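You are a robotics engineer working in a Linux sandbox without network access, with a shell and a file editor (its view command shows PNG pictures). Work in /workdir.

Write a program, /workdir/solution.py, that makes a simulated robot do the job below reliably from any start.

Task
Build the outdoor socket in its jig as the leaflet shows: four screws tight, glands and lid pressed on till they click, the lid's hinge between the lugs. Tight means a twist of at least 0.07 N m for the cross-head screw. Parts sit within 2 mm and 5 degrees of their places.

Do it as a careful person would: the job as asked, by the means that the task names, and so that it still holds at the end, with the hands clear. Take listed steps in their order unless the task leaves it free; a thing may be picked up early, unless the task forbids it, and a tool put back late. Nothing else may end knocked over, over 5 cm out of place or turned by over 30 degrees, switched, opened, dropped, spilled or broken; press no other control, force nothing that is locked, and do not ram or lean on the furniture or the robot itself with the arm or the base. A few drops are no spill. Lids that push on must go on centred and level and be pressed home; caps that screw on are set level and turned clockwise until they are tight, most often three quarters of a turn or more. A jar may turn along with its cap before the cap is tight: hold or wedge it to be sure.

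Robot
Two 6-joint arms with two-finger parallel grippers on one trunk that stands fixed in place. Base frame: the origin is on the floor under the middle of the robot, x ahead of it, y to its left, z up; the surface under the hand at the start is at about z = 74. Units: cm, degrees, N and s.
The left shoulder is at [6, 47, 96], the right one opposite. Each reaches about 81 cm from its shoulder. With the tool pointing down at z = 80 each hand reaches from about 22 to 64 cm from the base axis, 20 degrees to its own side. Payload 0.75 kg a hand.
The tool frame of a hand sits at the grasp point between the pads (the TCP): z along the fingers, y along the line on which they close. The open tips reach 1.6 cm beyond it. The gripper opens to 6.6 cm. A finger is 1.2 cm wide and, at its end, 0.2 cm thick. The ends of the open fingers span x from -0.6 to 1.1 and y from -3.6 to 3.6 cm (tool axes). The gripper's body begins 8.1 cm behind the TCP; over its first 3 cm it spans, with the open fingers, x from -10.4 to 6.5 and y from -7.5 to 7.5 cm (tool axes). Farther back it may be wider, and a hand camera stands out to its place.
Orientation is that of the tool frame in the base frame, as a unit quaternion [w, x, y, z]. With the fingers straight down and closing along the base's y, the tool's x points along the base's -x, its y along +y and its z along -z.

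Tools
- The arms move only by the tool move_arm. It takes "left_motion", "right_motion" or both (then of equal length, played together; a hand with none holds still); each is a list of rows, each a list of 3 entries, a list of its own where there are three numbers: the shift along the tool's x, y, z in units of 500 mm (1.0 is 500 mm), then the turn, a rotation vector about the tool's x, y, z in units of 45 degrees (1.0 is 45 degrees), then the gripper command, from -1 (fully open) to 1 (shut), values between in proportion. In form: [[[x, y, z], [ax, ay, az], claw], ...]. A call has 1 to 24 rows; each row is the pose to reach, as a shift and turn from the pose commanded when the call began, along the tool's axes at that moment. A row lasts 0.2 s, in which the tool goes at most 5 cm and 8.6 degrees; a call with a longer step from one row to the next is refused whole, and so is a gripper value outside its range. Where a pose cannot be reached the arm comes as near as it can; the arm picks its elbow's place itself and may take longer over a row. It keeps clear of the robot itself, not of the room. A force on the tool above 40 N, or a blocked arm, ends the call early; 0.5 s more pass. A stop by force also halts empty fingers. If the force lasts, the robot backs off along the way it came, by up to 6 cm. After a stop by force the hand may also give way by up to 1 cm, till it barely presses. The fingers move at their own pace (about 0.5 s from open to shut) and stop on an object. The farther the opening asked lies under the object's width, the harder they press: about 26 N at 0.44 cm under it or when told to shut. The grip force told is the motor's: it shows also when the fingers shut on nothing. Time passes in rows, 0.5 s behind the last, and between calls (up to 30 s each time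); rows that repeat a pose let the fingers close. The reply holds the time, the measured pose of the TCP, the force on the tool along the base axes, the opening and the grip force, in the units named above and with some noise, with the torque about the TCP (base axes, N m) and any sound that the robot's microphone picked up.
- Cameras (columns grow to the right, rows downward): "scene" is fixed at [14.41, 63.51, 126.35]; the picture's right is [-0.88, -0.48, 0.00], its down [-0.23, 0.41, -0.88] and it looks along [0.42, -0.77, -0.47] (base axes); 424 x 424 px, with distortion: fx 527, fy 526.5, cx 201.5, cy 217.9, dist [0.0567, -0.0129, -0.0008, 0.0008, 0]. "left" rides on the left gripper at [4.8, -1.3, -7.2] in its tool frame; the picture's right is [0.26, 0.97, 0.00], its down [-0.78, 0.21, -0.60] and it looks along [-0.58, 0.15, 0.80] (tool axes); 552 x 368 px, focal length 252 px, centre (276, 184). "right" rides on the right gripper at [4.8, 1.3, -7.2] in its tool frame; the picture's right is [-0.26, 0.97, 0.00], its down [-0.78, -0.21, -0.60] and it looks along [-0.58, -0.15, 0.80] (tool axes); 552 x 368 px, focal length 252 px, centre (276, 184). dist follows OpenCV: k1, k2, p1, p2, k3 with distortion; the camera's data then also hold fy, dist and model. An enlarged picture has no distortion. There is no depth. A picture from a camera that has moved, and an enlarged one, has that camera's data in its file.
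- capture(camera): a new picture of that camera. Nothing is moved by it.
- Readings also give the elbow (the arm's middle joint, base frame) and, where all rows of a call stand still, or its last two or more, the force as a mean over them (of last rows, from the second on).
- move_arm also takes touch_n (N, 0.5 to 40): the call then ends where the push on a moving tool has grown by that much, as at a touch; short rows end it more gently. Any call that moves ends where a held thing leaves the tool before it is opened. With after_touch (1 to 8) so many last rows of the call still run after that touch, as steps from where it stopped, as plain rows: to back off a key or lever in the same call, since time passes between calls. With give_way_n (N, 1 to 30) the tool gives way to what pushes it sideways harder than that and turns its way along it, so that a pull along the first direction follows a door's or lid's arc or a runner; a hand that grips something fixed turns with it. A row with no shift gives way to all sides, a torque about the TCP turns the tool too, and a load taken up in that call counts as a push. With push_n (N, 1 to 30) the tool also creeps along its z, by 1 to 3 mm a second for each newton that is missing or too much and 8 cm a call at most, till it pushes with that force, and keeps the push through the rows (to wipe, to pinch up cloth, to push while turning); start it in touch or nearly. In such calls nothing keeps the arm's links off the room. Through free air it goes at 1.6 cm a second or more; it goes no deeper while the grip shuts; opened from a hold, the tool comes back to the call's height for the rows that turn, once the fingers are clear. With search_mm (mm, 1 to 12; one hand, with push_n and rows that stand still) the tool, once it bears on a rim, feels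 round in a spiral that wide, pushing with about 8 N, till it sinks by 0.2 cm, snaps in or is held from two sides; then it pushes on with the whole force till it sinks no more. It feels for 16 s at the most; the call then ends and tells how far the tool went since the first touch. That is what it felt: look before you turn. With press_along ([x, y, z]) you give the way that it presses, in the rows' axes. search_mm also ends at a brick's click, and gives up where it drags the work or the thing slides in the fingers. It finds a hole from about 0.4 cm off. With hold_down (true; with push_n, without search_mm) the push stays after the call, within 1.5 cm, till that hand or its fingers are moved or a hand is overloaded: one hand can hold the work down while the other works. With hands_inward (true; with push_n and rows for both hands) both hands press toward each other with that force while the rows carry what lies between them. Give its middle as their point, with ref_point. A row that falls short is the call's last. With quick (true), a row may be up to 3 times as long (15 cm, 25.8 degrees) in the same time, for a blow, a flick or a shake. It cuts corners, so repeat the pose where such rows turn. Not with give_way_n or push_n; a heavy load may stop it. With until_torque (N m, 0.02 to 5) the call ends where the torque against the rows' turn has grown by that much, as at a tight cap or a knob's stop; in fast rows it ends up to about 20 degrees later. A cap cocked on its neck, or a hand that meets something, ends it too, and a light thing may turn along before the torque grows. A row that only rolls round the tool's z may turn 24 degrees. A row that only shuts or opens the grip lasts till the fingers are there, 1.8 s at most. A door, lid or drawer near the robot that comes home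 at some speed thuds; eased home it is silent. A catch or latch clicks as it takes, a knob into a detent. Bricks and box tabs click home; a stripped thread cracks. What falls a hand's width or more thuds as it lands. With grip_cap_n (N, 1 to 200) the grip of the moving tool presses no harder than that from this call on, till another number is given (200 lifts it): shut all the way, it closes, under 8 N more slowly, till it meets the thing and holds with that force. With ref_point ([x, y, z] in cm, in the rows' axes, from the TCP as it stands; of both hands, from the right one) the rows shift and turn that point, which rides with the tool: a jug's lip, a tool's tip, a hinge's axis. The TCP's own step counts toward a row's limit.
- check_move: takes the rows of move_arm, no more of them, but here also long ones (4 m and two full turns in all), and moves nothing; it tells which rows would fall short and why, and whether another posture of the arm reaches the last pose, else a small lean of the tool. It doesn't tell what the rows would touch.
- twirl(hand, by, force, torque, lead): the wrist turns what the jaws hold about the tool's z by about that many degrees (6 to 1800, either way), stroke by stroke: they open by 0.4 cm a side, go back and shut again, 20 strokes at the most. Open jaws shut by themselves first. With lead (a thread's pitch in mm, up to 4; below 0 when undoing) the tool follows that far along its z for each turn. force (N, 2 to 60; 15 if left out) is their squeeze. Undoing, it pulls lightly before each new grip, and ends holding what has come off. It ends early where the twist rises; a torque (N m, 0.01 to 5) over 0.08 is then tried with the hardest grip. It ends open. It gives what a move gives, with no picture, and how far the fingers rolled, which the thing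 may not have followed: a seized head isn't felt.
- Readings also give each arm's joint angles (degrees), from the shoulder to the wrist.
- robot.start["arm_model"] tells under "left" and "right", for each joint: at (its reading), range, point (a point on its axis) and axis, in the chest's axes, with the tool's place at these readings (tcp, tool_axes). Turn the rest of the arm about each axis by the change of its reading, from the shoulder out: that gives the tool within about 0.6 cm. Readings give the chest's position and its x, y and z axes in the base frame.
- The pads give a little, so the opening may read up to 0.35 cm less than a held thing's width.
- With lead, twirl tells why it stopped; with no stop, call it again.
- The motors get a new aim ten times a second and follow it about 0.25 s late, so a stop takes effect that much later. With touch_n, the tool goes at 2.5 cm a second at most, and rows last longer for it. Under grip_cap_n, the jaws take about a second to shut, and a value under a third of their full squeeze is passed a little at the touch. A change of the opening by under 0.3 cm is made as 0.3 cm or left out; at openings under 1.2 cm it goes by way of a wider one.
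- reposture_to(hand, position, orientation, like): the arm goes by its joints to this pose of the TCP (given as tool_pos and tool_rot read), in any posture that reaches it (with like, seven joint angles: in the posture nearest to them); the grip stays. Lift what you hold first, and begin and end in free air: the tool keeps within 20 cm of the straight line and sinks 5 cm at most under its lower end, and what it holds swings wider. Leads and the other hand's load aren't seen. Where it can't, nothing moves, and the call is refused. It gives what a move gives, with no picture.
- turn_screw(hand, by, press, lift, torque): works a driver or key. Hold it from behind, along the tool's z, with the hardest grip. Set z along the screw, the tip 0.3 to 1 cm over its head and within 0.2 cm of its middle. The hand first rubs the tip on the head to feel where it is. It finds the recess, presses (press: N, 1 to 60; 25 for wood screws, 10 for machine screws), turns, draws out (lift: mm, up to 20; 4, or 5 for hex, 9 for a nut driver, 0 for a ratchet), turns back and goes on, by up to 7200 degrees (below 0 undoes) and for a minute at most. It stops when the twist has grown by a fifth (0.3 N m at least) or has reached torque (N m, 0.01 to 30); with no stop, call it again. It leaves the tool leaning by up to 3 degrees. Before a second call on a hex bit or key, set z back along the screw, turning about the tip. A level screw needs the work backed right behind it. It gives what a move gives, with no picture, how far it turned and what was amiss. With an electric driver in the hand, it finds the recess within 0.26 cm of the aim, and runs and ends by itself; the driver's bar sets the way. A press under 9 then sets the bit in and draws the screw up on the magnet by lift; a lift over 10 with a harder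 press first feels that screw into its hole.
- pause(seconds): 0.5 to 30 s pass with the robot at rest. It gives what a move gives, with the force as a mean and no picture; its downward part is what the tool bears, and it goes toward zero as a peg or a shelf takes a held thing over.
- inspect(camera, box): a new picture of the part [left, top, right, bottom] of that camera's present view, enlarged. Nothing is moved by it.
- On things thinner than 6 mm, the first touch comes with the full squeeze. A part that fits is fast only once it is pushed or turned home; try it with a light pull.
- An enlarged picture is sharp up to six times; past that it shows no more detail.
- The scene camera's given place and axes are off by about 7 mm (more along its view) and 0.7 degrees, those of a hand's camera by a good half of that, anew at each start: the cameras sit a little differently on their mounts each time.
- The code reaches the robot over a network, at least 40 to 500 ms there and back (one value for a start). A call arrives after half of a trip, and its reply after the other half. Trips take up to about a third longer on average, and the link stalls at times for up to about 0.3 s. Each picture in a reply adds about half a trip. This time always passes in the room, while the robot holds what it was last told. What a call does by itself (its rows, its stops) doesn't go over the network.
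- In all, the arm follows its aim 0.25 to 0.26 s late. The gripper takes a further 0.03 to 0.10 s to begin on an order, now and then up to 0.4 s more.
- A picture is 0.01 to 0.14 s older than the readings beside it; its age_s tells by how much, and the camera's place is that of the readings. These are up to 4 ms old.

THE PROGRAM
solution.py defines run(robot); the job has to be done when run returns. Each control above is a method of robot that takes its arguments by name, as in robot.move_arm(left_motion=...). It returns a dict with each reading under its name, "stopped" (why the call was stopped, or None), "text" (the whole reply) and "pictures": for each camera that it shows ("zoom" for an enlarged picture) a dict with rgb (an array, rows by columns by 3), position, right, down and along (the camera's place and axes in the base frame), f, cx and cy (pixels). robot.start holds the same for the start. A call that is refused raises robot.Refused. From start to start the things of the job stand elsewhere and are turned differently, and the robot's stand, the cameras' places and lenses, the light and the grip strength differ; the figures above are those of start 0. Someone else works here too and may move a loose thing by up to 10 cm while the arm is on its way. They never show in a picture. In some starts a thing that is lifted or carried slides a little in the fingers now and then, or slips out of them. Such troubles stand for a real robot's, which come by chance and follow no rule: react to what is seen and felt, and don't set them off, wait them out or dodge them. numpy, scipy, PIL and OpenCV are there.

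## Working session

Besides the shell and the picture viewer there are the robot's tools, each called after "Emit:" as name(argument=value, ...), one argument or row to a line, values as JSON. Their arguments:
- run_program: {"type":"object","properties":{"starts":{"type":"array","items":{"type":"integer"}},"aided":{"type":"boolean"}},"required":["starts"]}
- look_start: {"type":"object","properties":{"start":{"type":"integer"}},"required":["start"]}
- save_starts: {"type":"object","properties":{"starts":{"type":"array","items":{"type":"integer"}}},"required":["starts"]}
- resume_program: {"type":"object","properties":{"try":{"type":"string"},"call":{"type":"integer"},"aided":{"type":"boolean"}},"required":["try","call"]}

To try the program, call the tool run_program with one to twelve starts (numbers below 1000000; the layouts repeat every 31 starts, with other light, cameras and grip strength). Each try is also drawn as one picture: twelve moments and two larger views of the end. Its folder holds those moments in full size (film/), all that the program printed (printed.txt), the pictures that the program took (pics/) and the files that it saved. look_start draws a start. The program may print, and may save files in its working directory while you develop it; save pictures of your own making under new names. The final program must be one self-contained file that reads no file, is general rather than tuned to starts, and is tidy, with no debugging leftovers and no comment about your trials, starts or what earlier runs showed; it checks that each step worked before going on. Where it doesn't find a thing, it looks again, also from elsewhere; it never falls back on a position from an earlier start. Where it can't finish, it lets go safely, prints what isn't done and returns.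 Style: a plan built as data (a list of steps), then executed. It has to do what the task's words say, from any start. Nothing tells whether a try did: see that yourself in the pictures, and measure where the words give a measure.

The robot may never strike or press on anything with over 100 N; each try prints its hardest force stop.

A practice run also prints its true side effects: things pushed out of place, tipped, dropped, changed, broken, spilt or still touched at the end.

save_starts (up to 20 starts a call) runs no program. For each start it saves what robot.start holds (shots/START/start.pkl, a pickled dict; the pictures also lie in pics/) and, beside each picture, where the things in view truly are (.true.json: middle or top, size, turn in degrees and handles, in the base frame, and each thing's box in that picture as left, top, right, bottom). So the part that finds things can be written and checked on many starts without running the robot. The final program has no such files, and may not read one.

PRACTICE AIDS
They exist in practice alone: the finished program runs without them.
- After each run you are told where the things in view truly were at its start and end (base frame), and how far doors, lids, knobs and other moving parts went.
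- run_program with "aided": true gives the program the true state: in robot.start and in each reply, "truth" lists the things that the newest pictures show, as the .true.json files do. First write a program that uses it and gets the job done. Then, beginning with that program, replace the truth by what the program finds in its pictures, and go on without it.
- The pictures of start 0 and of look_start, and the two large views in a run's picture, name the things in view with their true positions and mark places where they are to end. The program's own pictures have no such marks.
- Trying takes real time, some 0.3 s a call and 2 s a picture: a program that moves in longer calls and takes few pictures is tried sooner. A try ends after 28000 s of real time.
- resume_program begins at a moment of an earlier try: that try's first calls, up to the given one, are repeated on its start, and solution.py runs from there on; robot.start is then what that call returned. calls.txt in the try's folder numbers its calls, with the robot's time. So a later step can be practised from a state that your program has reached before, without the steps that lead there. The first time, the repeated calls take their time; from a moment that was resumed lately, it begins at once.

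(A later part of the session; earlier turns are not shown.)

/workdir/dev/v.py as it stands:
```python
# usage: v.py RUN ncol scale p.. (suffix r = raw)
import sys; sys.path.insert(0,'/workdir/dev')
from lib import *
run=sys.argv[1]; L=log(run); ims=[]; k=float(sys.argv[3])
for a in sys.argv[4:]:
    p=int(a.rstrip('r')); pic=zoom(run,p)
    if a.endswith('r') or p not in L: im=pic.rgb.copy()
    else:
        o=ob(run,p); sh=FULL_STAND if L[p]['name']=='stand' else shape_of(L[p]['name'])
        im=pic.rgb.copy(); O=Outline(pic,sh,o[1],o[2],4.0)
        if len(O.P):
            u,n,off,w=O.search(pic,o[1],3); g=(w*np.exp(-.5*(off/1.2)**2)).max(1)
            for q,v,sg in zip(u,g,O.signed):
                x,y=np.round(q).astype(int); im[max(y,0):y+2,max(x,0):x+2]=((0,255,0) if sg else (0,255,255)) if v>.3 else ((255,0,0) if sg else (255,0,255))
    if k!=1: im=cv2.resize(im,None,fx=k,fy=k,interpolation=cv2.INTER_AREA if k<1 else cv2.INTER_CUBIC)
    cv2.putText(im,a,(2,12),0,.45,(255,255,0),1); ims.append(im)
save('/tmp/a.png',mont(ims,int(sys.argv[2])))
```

Emit:
run_program(
  starts=[0],
  aided=true,
)

```text
start 0: the program ran to its end; ended at 92 s after 70 calls; force stops 0; side effects: none; picture: runs/020_start0/film.png
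truly, at the start (base frame, cm): large socket box middle [32.4, -10.4, 76.5], turned 174.0 degrees; terminal strip middle [47.1, 7.4, 74.7], turned 89.0 degrees; large gasket middle [38.7, 15.2, 75.4], turned -66.0 degrees; large socket insert middle [61.3, -7.1, 76.2], turned -1.0 degrees; large cable gland middle [45.4, -25.1, 75.5], turned 67.0 degrees; large cable gland middle [42.5, -31.7, 75.5], turned 67.0 degrees; cross-head screw middle [42.2, -21.8, 75.2], turned 67.0 degrees; cross-head screw middle [40.8, -25.1, 75.2], turned 67.0 degrees; cross-head screw middle [39.4, -28.4, 75.2], turned 67.0 degrees; cross-head screw middle [37.9, -31.7, 75.2], turned 67.0 degrees; large socket lid middle [54.3, 13.6, 74.6], turned -57.0 degrees; gasket rest middle [38.7, 15.2, 74.6], turned -66.0 degrees; electric cross screwdriver middle [60.5, -20.0, 89.9], turned -97.0 degrees; cross screwdriver middle [59.6, -28.3, 84.1], turned -97.0 degrees; screw stand middle [42.1, -27.7, 74.6], turned -113.0 degrees; way bar (green end pushed in: it drives in; red: o middle [60.0, -19.9, 84.8], slid to 0.5 (shut -0.5, open 0.5)
truly, at the end (base frame, cm): large socket box middle [39.2, -9.4, 76.5], turned -130.0 degrees; terminal strip middle [47.1, 7.4, 74.7], turned 89.0 degrees; large gasket middle [38.7, 15.2, 75.4], turned -66.0 degrees; large socket insert middle [61.3, -7.1, 76.2], turned -1.0 degrees; large cable gland middle [45.4, -25.1, 75.5], turned 67.0 degrees; cross-head screw middle [42.2, -21.8, 75.2], turned 67.0 degrees; cross-head screw middle [39.4, -28.4, 75.2], turned 67.0 degrees; large socket lid middle [54.3, 13.6, 74.6], turned -57.0 degrees; screw stand middle [42.1, -27.7, 74.6], turned -113.0 degrees; electric cross screwdriver middle [60.5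, -20.0, 89.9], turned -97.0 degrees; electric cross screwdriver shaft middle [60.6, -20.0, 79.5], turned to -0.0 degrees (shut 0.0, open 360.0); gasket rest middle [38.7, 15.2, 74.6], turned -66.0 degrees; tool block middle [60.1, -24.2, 77.5], turned -97.0 degrees; spring clip middle [45.4, 47.8, 77.7], turned -90.0 degrees; pillar thumb nut middle [45.4, 52.2, 76.7], turned 90.0 degrees; peg strip middle [45.4, 50.0, 75.1], turned -90.0 degrees
truly, parts that move: way bar (green end pushed in: it drives in; red: o slides from -5 (shut) to 5 (open) mm: 5 at the start, 5 to 5 on the way, 5 at the end; electric cross screwdriver shaft turns from 0 (shut) to 360 (open) degrees: -0 at the start, -0 to -0 on the way, -0 at the end
  [6 p2] r sees jig 0.73 n1046 reach 1.0 d [ 0.13  0.03 -0.19] [ 0.  -0.1  0. ]
  [7 p3] r sees stand 0.87 n623 reach 1.0 d [-0.03  0.03  0.13] [-0.2 -1.2  0.1]
  [8 p4] r sees electric driver 0.88 n215 reach 1.0 d [-0.46  0.11  0.07] [0.4 1.2 1.3]
  [9 p5] r sees box 0.96 n760 reach 1.0 d [-0.06 -0.03  0.13] [0.4 0.2 0.1]
  [10 p6] r sees gasket 0.93 n526 reach 1.0 d [-0.02 -0.07 -0.06] [ 0.1  0.6 10. ]
  [11 p7] r sees terminal strip 0.40 n112 reach 1.0 d [-2.71 -0.88  3.51] [ 0.4 -1.1 -0.8]
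  [12 p8] r sees terminal strip 0.17 n204 reach 1.0 d [ 3.14  2.27 -3.26] [0.4 0.1 3.1]
  [16 p10] r sees jig 0.70 n429 reach 3.0 d [-0.7   0.14 -0.02] [-0.1  1.1 -0.1]
  [20 p12] l sees jig 0.98 n131 reach 3.9 d [0.22 0.25 0.43] [ 1.6 -0.8 -1.2]
  [21 p13] l sees insert 0.18 n557 reach 1.0 d [ 1.29 -0.   -2.01] [ 0.5 -3.6  0.8]
  [22 p14] l sees lid 0.87 n202 reach 1.0 d [ 0.09 -0.   -0.21] [-3.9  0.1 -0.3]
  [23 p15] l sees terminal strip 0.98 n290 reach 1.0 d [-0.03  0.08 -0.13] [1.1 1.3 1.7]
  [27 p17] l sees jig 0.83 n386 reach 2.7 d [-0.22  1.22 -0.54] [ 2.3 -0.2  0.1]
  [31 p19] r sees jig 0.76 n815 reach 3.4 d [ 0.33 -0.1  -0.03] [ 0.1 -0.7 -0.3]
  [37 p21] l sees jig 0.73 n914 reach 3.3 d [ 0.12 -0.26 -0.02] [-0.5 -0.5  0.3]
  [38 p22] l sees insert 0.24 n345 reach 1.0 d [ 2.47 -0.23 -5.39] [ 0.  -1.1  1.6]
  [42 p24] r sees jig 0.73 n911 reach 3.4 d [ 0.32  0.11 -0.  ] [ 0.1 -0.3  0.6]
  [46 p26] l sees jig 0.00 n0 reach 4.2 d [ 0. -0.  0.] [ 0.  0. -0.]
  [52 p28] l sees jig 0.77 n973 reach 1.9 d [ 0.12 -0.37  0.21] [-0.7 -0.1 -0.3]
  [53 p29] l sees insert 0.85 n239 reach 1.0 d [-0.07  0.06  0.15] [0.3 1.6 0.3]
MARK survey call 53 clock 59.2
[53] plan ('box', 'right', 15, 'F', array([50.87, -5.24]), 0, array([ 0.26, -0.  , -0.97]), True)
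  [60 p30] r sees box 0.98 n468 reach 3.3 d [-0.17 -0.17 -0.05] [0.2 0.4 0.9]
  [62 p31] r sees box 0.90 n768 reach 0.4 d [-0.    0.01  0.02] [-0.   0.1  0. ]
[64] settle (array([0.07, 0.02, 0.05]), array([-0.36, -0.03,  0.1 ]))
  [68 p32] r sees box 0.83 n817 reach 0.3 d [ 0.16  0.14 -0.03] [0.2 0.2 0.2]
[68] pick (True, 5.93, array([-0.04,  0.02, -0.1 ,  0.25, -0.21, -0.38]))
  [70] STOPPED stopped in row 16 (right hand): the held thing left the tool; the commanded pose is now the measured one
TROUBLE the box slipped out of the fingers
MARK end call 70 clock 91.8
```

```bash
cd /workdir; tail -8 runs/020_start0/calls.txt; ls runs/020_start0/film; export OMP_NUM_THREADS=1 OPENBLAS_NUM_THREADS=1; python3 dev/v.py 020 3 0.9 1r 11r 13 9r 22 29
```

```text
63 79.4 s move_arm
64 81.8 s move_arm
65 83.7 s move_arm
66 85.3 s move_arm
67 87.7 s move_arm
68 87.8 s inspect
69 88.1 s check_move
70 91.8 s move_arm
00_0s.png
01_5s.png
02_16s.png
03_21s.png
04_27s.png
05_38s.png
06_43s.png
07_59s.png
08_67s.png
09_75s.png
10_88s.png
11_92s.png
```

View /tmp/a.png

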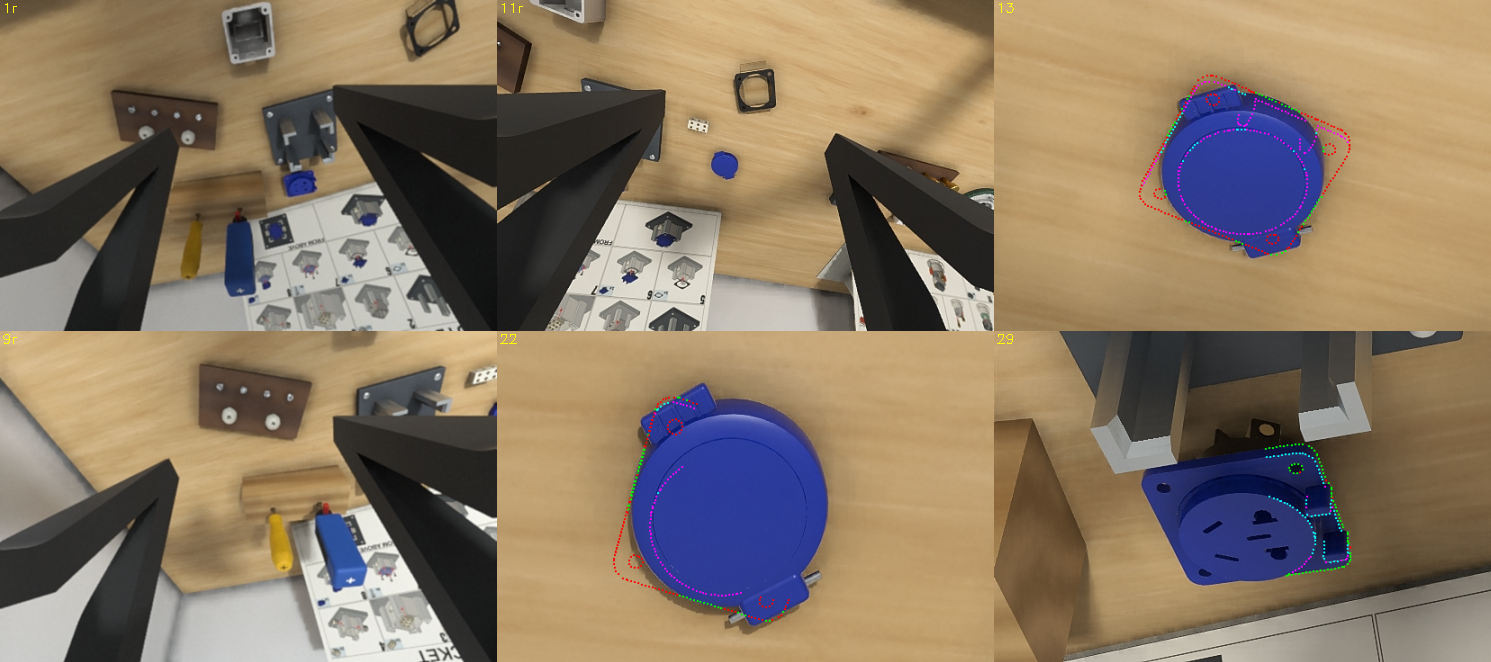

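```bash
cd /workdir; wc -l src/*.py dev/*.py
```

```text
   97 src/10_geom.py
  136 src/20_shape.py
  212 src/30_vision.py
  119 src/40_parts.py
  242 src/50_arm.py
  204 src/60_cell.py
  214 src/70_eyes.py
  158 src/80_hands.py
   73 src/85_job.py
   80 dev/base0.py
   10 dev/e1.py
   26 dev/e2.py
   16 dev/e3.py
    9 dev/e4.py
   67 dev/lib.py
   15 dev/m.py
    8 dev/mk.py
   21 dev/t_find.py
   27 dev/t_plan.py
   73 dev/tail.py
   26 dev/u.py
   17 dev/v.py
 1850 total
```

```bash
cd /workdir; cat src/10_geom.py src/20_shape.py src/30_vision.py
```

```text
"""Builds the outdoor socket in its jig.

Lengths are in cm and angles in degrees.  Poses are 4x4 matrices.  Every part has a
frame that is parallel to the jig's once the part is in place: x toward the lugs,
y along the glands, z up.
"""
import copy
import functools
import itertools
import math

import cv2
import numpy as np
from scipy.spatial import ConvexHull, cKDTree
from scipy.spatial.transform import Rotation

inv = np.linalg.inv
norm = np.linalg.norm
X, Y, Z = np.eye(3)
TABLE = 74.0
BACK = 70.5          # the hands keep before this line, behind which the leaflet stands
CORNERS = [(-1, -1), (-1, 1), (1, 1), (1, -1)]


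# ---------------------------------------------------------------- geometry

def rot(vector):
    """Rotation matrix of a rotation vector."""
    return cv2.Rodrigues(np.radians(np.asarray(vector, float)))[0]


def rotvec(R):
    return np.degrees(Rotation.from_matrix(R[:3, :3]).as_rotvec())


def pose(p=(0, 0, 0), R=None):
    T = np.eye(4)
    T[:3, 3] = p
    if R is not None:
        T[:3, :3] = R[:3, :3]
    return T


def turned(vector):
    return pose(R=rot(vector))


def flat(x, y, z, yaw=0.0):
    return pose((x, y, z), rot(Z * yaw))


def apply(T, points):
    return np.asarray(points, float) @ T[:3, :3].T + T[:3, 3]


def unit(v):
    return v / np.maximum(norm(v, axis=-1, keepdims=True), 1e-12)


def wrap(angle, period=360.0):
    return (angle + period / 2) % period - period / 2


def yaw_of(T):
    return np.degrees(np.arctan2(T[1, 0] - T[0, 1], T[0, 0] + T[1, 1]))


def angle_between(a, b):
    return np.degrees(np.arctan2(norm(np.cross(a, b)), a @ b))


def swing(a, b):
    """The smallest rotation that takes direction a to direction b."""
    return rot(unit(np.cross(a, b)) * angle_between(a, b))


def levelled(T, z=None):
    return flat(T[0, 3], T[1, 3], T[2, 3] if z is None else z, yaw_of(T))


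def twist(d):
    """Pose of a six-vector: shift, then rotation vector."""
    return pose(d[:3], rot(d[3:]))


def untwist(T):
    return np.r_[T[:3, 3], rotvec(T)]


def between(A, B, t):
    return A @ twist(untwist(inv(A) @ B) * t)


def pointing(yaw, lean):
    """Tool axes with the fingers down, leaning by `lean` toward the heading `yaw`."""
    return rot(Z * yaw) @ rot(-Y * lean) @ np.diag([-1.0, 1.0, -1.0])


# ---------------------------------------------------------------- shapes

# Where two materials meet, the one that comes first here tells the edge's look:
# weights of log red, green and blue that give a higher sum on its side.
LOOKS = {
    'blue': (-0.7, 0.0, 0.7), 'red': (0.7, -0.7, 0.0), 'yellow': (0.3, 0.3, -0.6),
    'hole': (0.0, -0.3, -0.7), 'black': (-0.6, -0.4, 0.0), 'white': (-0.5, 0.0, 1.2),
    'bright': (0.0, 0.3, 0.7), 'slate': (-0.9, -0.2, 0.2), 'steel': (-0.7, 0.0, 1.1),
    'brown': (-0.2, -0.8, 0.0), 'wood': (0.0, 0.0, 0.0), 'plain': (0.0, 0.0, 0.0),
}
MATERIAL = {name: i for i, name in enumerate(LOOKS)}
LOOK = np.array(list(LOOKS.values()), np.float32)


def ring(radius, n=32, at=(0, 0), phase=0.0):
    a = np.radians(phase + np.arange(n) * 360 / n)
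    return np.c_[np.cos(a), np.sin(a)] * radius + at


def rounded(hx, hy, r=0.0, at=(0, 0), n=5):
    """Outline of a rectangle with round corners, anticlockwise."""
    out = []
    for k, (sx, sy) in enumerate([(1, 1), (-1, 1), (-1, -1), (1, -1)]):
        a = np.radians(90 * k + np.linspace(0, 90, n if r else 1))
        out.append(np.c_[sx * (hx - r) + r * np.cos(a), sy * (hy - r) + r * np.sin(a)])
    return np.vstack(out) + at


def at_height(outline, z):
    return np.c_[outline, np.full(len(outline), z)]


def prism(outline, z0, z1):
    return np.vstack([at_height(outline, z0), at_height(outline, z1)])


def lathe(profile, n=32, at=(0, 0)):
    return np.vstack([at_height(ring(r, n, at), z) for r, z in profile])


def bevelled(hx, hy, z0, z1, r, at=(0, 0)):
    """A block with all of its edges rounded."""
    out = []
    for a in np.radians([0, 30, 60, 85]):
        cut, rise = r * (1 - np.cos(a)), r * (1 - np.sin(a))
        out.append(prism(rounded(hx - cut, hy - cut, r - cut, at, 4), z0 + rise, z1 - rise))
    return np.vstack(out)


class Solid:
    """A convex piece of a shape.  `show`: 0 only hides, 1 gives its outline, 2 creases too."""

    def __init__(self, points, material, show=2):
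        hull = ConvexHull(points)
        self.points = hull.points[hull.vertices]
        self.material, self.show = MATERIAL[material], show
        eq = hull.equations
        self.planes = eq[np.unique(eq.round(5), axis=0, return_index=True)[1]]
        face, k = np.nonzero(hull.neighbors > np.arange(len(eq))[:, None])
        other = hull.neighbors[face, k]
        bend = np.sum(eq[face, :3] * eq[other, :3], 1)
        keep = bend < 0.99999
        face, k, other = face[keep], k[keep], other[keep]
        self.a = hull.points[hull.simplices[face, (k + 1) % 3]]
        self.b = hull.points[hull.simplices[face, (k + 2) % 3]]
        self.faces = eq[face], eq[other]
        self.sharp = bend[keep] < 0.6

    def edges(self, eye):
        """Ends of the edges that may show, a direction across each, and its being a crease."""
        one, two = (f[:, :3] @ eye + f[:, 3] > 0 for f in self.faces)
        crease = one & two & self.sharp & (self.show > 1)
        keep = ((one != two) | crease) & (self.show > 0)
        out = np.where(crease[:, None], self.faces[0][:, :3] - self.faces[1][:, :3],
                       self.faces[0][:, :3] + self.faces[1][:, :3])
        return self.a[keep], self.b[keep], out[keep], crease[keep]


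class Mark:
    """A closed outline on a face.  With a depth it is a hole that one sees through."""

    def __init__(self, outline, z, material, frame=None, depth=0.0, inside=True):
        frame = np.eye(4) if frame is None else frame
        self.a = apply(frame, at_height(outline, z))
        self.b = np.roll(self.a, -1, 0)
        self.up = frame[:3, 2]
        self.out = unit(np.cross(self.b - self.a, self.up))
        self.material, self.depth, self.inside = MATERIAL[material], depth, inside

    def edges(self, eye):
        """Ends of the edges, the direction away from the material, and how far each is sunk."""
        sight = unit(eye - self.a)
        rise = sight @ self.up
        far_wall = (np.sum(sight * self.out, 1) < 0) * self.depth
        keep = rise > 0.3
        if self.depth:
            centre = self.a.mean(0)
            shift = (sight / np.maximum(rise, 0.1)[:, None] - self.up) * self.depth
            moved = self.a + np.where(far_wall[:, None] > 0, shift, -shift)
            keep &= norm(moved - centre, axis=1) < norm(self.a - centre, axis=1)
        out = self.out if self.inside else -self.out
        return self.a[keep], self.b[keep], out[keep], far_wall[keep]


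class Shape:
    """Convex solids and marks in one frame."""

    def __init__(self, solids, marks=()):
        self.solids, self.marks = list(solids), list(marks)
        self.points = np.vstack([s.points for s in self.solids])
        self.low, self.high = self.points.min(0), self.points.max(0)
        self.centre = (self.low + self.high) / 2
        self.planes = np.vstack([s.planes for s in self.solids]).astype(np.float32)
        self.first = np.cumsum([0] + [len(s.planes) for s in self.solids])[:-1]
        self.materials = np.array([s.material for s in self.solids])
        for s in self.solids:
            for one, two in (s.faces, s.faces[::-1]):
                s.sharp &= self.distance((s.a + s.b) / 2 + 0.03 * one[:, :3] - 0.02 * two[:, :3]) > 0

    def cast(self, eye, rays):
        """For each ray eye + t * ray: the first t at which it hits, and the material there."""
        height = self.planes[:, :3] @ eye.astype(np.float32) + self.planes[:, 3]
        rate = self.planes[:, :3] @ rays.T.astype(np.float32)
        rate[rate == 0] = 1e-9
        t = -height[:, None] / rate
        enter = np.maximum.reduceat(np.where(rate < 0, t, -np.inf), self.first)
        leave = np.minimum.reduceat(np.where(rate > 0, t, np.inf), self.first)
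        enter[(enter >= leave) | (enter < 0)] = np.inf
        return enter.min(0), self.materials[enter.argmin(0)]

    def distance(self, points):
        """How far outside the points are (a lower bound near corners; below 0 inside)."""
        height = self.planes[:, :3] @ points.T.astype(np.float32) + self.planes[:, 3:]
        return np.maximum.reduceat(height, self.first).min(0)


# ---------------------------------------------------------------- vision

class Picture:
    """One picture, with the camera's pose as the robot reads it."""

    def __init__(self, data):
        self.rgb = data['rgb']
        self.f, self.centre = float(data['f']), np.array([data['cx'], data['cy']], float) - 0.5
        axes = np.c_[data['right'], data['down'], data['along']]
        self.T = pose(data['position'], Rotation.from_matrix(axes).as_matrix())
        self.size = np.array(self.rgb.shape[1::-1])
        self.smooth = cv2.GaussianBlur(self.rgb.astype(np.float32), (0, 0), 0.8)

    def pixels(self, points):
        """Pixels of points that are given in the camera's frame."""
        return points[..., :2] / np.maximum(points[..., 2:], 0.1) * self.f + self.centre

    def rays(self, pixels):
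        d = (np.asarray(pixels, float) - self.centre) / self.f
        return np.concatenate([d, np.ones_like(d[..., :1])], -1)

    def holds(self, pixels, margin=3):
        return np.all((pixels >= margin) & (pixels < self.size - 1 - margin), -1)

    def colours(self, pixels):
        pixels = pixels.astype(np.float32)
        return cv2.remap(self.smooth, pixels[..., 0], pixels[..., 1], cv2.INTER_LINEAR,
                         borderMode=cv2.BORDER_REPLICATE)


def cast(scene, rays):
    """Depth, material and number of the shape that each ray of the camera meets."""
    depth = np.full(len(rays), np.inf)
    material = np.full(len(rays), MATERIAL['wood'])
    owner = np.full(len(rays), -1)
    for i, (shape, T) in enumerate(scene):
        back = inv(T)
        d, m = shape.cast(back[:3, 3], rays @ back[:3, :3].T)
        near = d < depth
        depth[near], material[near], owner[near] = d[near], m[near], i
    return depth, material, owner


def along_edges(pic, T, a, b, spacing):
    """Evenly spaced points on the segments a-b, and the segment that each lies on."""
    length = norm(pic.pixels(apply(T, a)) - pic.pixels(apply(T, b)), axis=1)
    length = np.minimum(length, 1500) * (np.minimum(apply(T, a)[:, 2], apply(T, b)[:, 2]) > 1)
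    ends = np.cumsum(length)
    s = np.arange(spacing / 2, ends[-1] if len(ends) else 0, spacing)
    i = np.searchsorted(ends, s)
    return b[i] + (a[i] - b[i]) * ((ends[i] - s) / length[i])[:, None], i


class Outline:
    """The edges that a shape at pose T (camera frame) shows among other shapes."""

    def __init__(self, pic, shape, T, others=(), spacing=4.0):
        eye = inv(T)[:3, 3]
        rows = [np.zeros((0, 14))]
        for piece in shape.solids + shape.marks:
            a, b, out, extra = piece.edges(eye)
            if len(a):
                sunk = extra[:, None] * piece.up if isinstance(piece, Mark) else np.zeros_like(a)
                kind = np.full(len(a), 2) if isinstance(piece, Mark) else extra
                rows.append(np.c_[a, b, out, sunk, kind, np.full(len(a), piece.material)])
        rows = np.vstack(rows)
        top, i = along_edges(pic, T, rows[:, 0:3], rows[:, 3:6], spacing)
        seen = pic.holds(pic.pixels(apply(T, top)))
        top, rows = top[seen], rows[i[seen]]
        self.P, self.D = top - rows[:, 9:12], unit(rows[:, 3:6] - rows[:, 0:3])
        kind, material = rows[:, 12].astype(int), rows[:, 13].astype(int)
        u, n = self.project(pic, T)
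        outward = pic.pixels(apply(T, self.P + 0.01 * rows[:, 6:9])) - u
        self.D[np.sum(outward * n, 1) < 0] *= -1
        n = self.project(pic, T)[1]
        C = apply(T, top)
        u, z, count = pic.pixels(C), C[:, 2], len(C)
        scene = [(shape, T)] + list(others)
        depth, met, owner = cast(scene, pic.rays(np.vstack([u - 1.2 * n, u + 1.2 * n])))
        d_in, d_out, m_in, m_out = depth[:count], depth[count:], met[:count], met[count:]
        slack = 0.03 + 5 * z / pic.f
        grazed = (owner[:count] == 0) & (kind == 0) & (m_in == material)
        free = np.minimum(d_in + 3 * grazed, d_out) > z - slack
        own = (d_in < z + 6 * slack) & (owner[:count] == 0)
        m_in = np.where(kind == 2, material, m_in)
        differs = (m_in != m_out) | (kind == 2)
        mine = (m_in <= m_out) | (kind == 2)
        self.look = np.where(mine[:, None], LOOK[m_in], -LOOK[m_out]) * differs[:, None]
        keep = free & ((kind == 2) | own & (differs | (kind == 1) | (d_out > z + 0.25 + slack)))
        dark = (MATERIAL['black'], MATERIAL['slate'])
        keep &= ~(np.isin(m_in, dark) & np.isin(m_out, dark) & (kind != 2))
        keep &= ~((kind == 1) & (m_in != material))
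        if others:
            wide = cast(others, pic.rays(np.vstack([u - 5 * n, u + 5 * n])))[0].reshape(2, -1)
            keep &= wide.min(0) > z - 0.6
        self.P, self.D, self.look = self.P[keep], self.D[keep], self.look[keep]
        self.signed = self.look.any(1)

    def project(self, pic, T):
        """Pixels of the points, and the edges' outward normals there."""
        u = pic.pixels(apply(T, self.P))
        t = unit(pic.pixels(apply(T, self.P + 0.01 * self.D)) - u)
        return u, np.c_[t[:, 1], -t[:, 0]]

    def slopes(self, pic, T, pivot):
        """How far each point moves along its normal per cm and per degree about the pivot."""
        u, n = self.project(pic, T)
        C = apply(T, self.P)
        g = np.c_[n, -np.sum(n * C[:, :2], 1) / C[:, 2]] * (pic.f / C[:, 2:])
        g = g @ T[:3, :3]
        return np.c_[g, np.radians(np.cross(self.P - pivot, g))]

    def search(self, pic, T, reach):
        """Edges of the picture across each point: their offsets and how well they suit."""
        u, n = self.project(pic, T)
        s = np.arange(-reach - 3, reach + 4)
        t = np.c_[-n[:, 1], n[:, 0]]
        line = u[:, None] + s[:, None] * n[:, None]
        c = sum(pic.colours(line + k * t[:, None]) for k in (-1.5, 0, 1.5)) / 3
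        step = np.log(c[:, :-4] + 10) - np.log(c[:, 4:] + 10)
        slope = c[:, 1:-3] - c[:, 3:-1]
        plain = np.where(self.signed[:, None], 0.25, 0.6) * norm(step, axis=2) / 1.7
        suits = np.einsum('nsk,nk->ns', step, self.look)
        suits = np.where(self.signed[:, None], np.maximum(suits, plain * 0.6), plain)
        g = norm(slope, axis=2)
        left, mid, right = g[:, :-2], g[:, 1:-1], g[:, 2:]
        peak = (mid >= left) & (mid > right)
        offset = s[3:-3] + np.where(peak, 0.5 * (left - right) / np.minimum(left - 2 * mid + right, -1e-6), 0)
        suits = suits[:, 1:-1] ** 2
        return u, n, offset, peak * suits / (suits + 0.15 ** 2) * pic.holds(line[:, 3:-3], 1)


class Fit:
    """A pose in the camera's frame, with the share of the outline that the picture bears out."""

    def __init__(self, T, score=0.0, count=0, info=None):
        self.T, self.score, self.count, self.shown = T, score, count, 1.0
        self.info = np.zeros((6, 6)) if info is None else info


def spread(across, up, tilt, yaw):
    """Prior weights for a pose that is known to so many cm and degrees in its own axes."""
    return np.diag(1 / np.array([across, across, up, tilt, tilt, yaw], float) ** 2)


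def refine(pic, shape, T, others=(), prior=None, mean=None, widths=(5, 2.5, 1.2, 0.8), spacing=4.0):
    """Moves a pose till the shape's outline lies on the picture's edges."""
    prior = spread(1, 1, 5, 8) if prior is None else prior
    mean = T if mean is None else mean
    fit = Fit(T)
    blur = np.hypot(0.4, 0.008 * pic.f / max(apply(T, shape.centre)[2], 3))
    for width in widths:
        outline = Outline(pic, shape, T, others, spacing)
        if len(outline.P) < 8:
            return Fit(T)
        trust = 60 / (60 + len(outline.P) * spacing / 4) / (blur + 0.3 * width) ** 2
        for _ in range(2):
            _, _, offset, weight = outline.search(pic, T, int(2.5 * width + 2))
            J = outline.slopes(pic, T, np.zeros(3))
            away, d = untwist(inv(mean) @ T), np.zeros(6)
            for _ in range(6):
                near = weight * np.exp(-0.5 * ((offset - (J @ d)[:, None]) / width) ** 2)
                total = near.sum(1)
                w = trust * total / (total + 0.25)
                aim = np.sum(near * offset, 1) / np.maximum(total, 1e-9)
                info = (J.T * w) @ J
                d = np.linalg.solve(info + prior, (J.T * w) @ aim - prior @ away)
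            T = T @ twist(d)
        share = np.where(outline.signed, 1.0, 0.3)
        fit = Fit(T, float(np.minimum(near.max(1) * 1.3, 1) @ share / share.sum()), len(J), info)
    return fit


def sweep(pic, shape, guesses, reach, others=(), grain=2.0, keep=1):
    """Slides each guessed pose across the picture, shrunk by `grain`, by up to `reach` pixels.

    Gives the best ones, each as it looks there and as it was turned in the guess.
    """
    small = cv2.resize(pic.smooth, None, fx=1 / grain, fy=1 / grain, interpolation=cv2.INTER_AREA)
    small = cv2.GaussianBlur(np.log(small + 10), (0, 0), 0.8)
    gx, gy = (cv2.Sobel(small, cv2.CV_32F, *d) / 3 for d in ((1, 0), (0, 1)))
    k = int(np.ceil(reach / grain))
    maps, found = {}, []

    def response(look, sector):
        if (look, sector) not in maps:
            a = sector * np.pi / 8
            g = -(gx * np.cos(a) + gy * np.sin(a)), gx * np.sin(a) - gy * np.cos(a)
            across, along = (v @ np.float32(look) if any(look) else norm(v, axis=2) * 0.35 for v in g)
            v = np.maximum(across - 0.8 * np.abs(along), 0) ** 2
            maps[look, sector] = np.pad(v / (v + 0.12 ** 2), k + 1)
        return maps[look, sector]

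    for T in guesses:
        outline = Outline(pic, shape, T, others, 3.0 * grain)
        if len(outline.P) < 8:
            continue
        u, n = outline.project(pic, T)
        u = np.clip((u + 0.5) / grain, 0, np.array(small.shape[1::-1]) - 1).astype(int) + 1
        sectors = np.round(np.arctan2(n[:, 1], n[:, 0]) * 8 / np.pi).astype(int) % 16
        share = np.where(outline.signed, 1.0, 0.3)
        total = np.zeros((2 * k + 1, 2 * k + 1), np.float32)
        for (i, j), look, sector, w in zip(u, outline.look.tolist(), sectors, share):
            total += w * response(tuple(look), sector)[j:j + 2 * k + 1, i:i + 2 * k + 1]
        j, i = np.unravel_index(total.argmax(), total.shape)
        centre = apply(T, shape.centre)
        ray = pic.rays(pic.pixels(centre) + np.array([i - k, j - k]) * grain)
        slid = pose(R=swing(centre, ray)) @ T
        found.append((total[j, i] / (share.sum() + 5), slid, pose(slid[:3, 3], T)))
    return [f[1:] for f in sorted(found, key=lambda f: -f[0])[:keep]]
```

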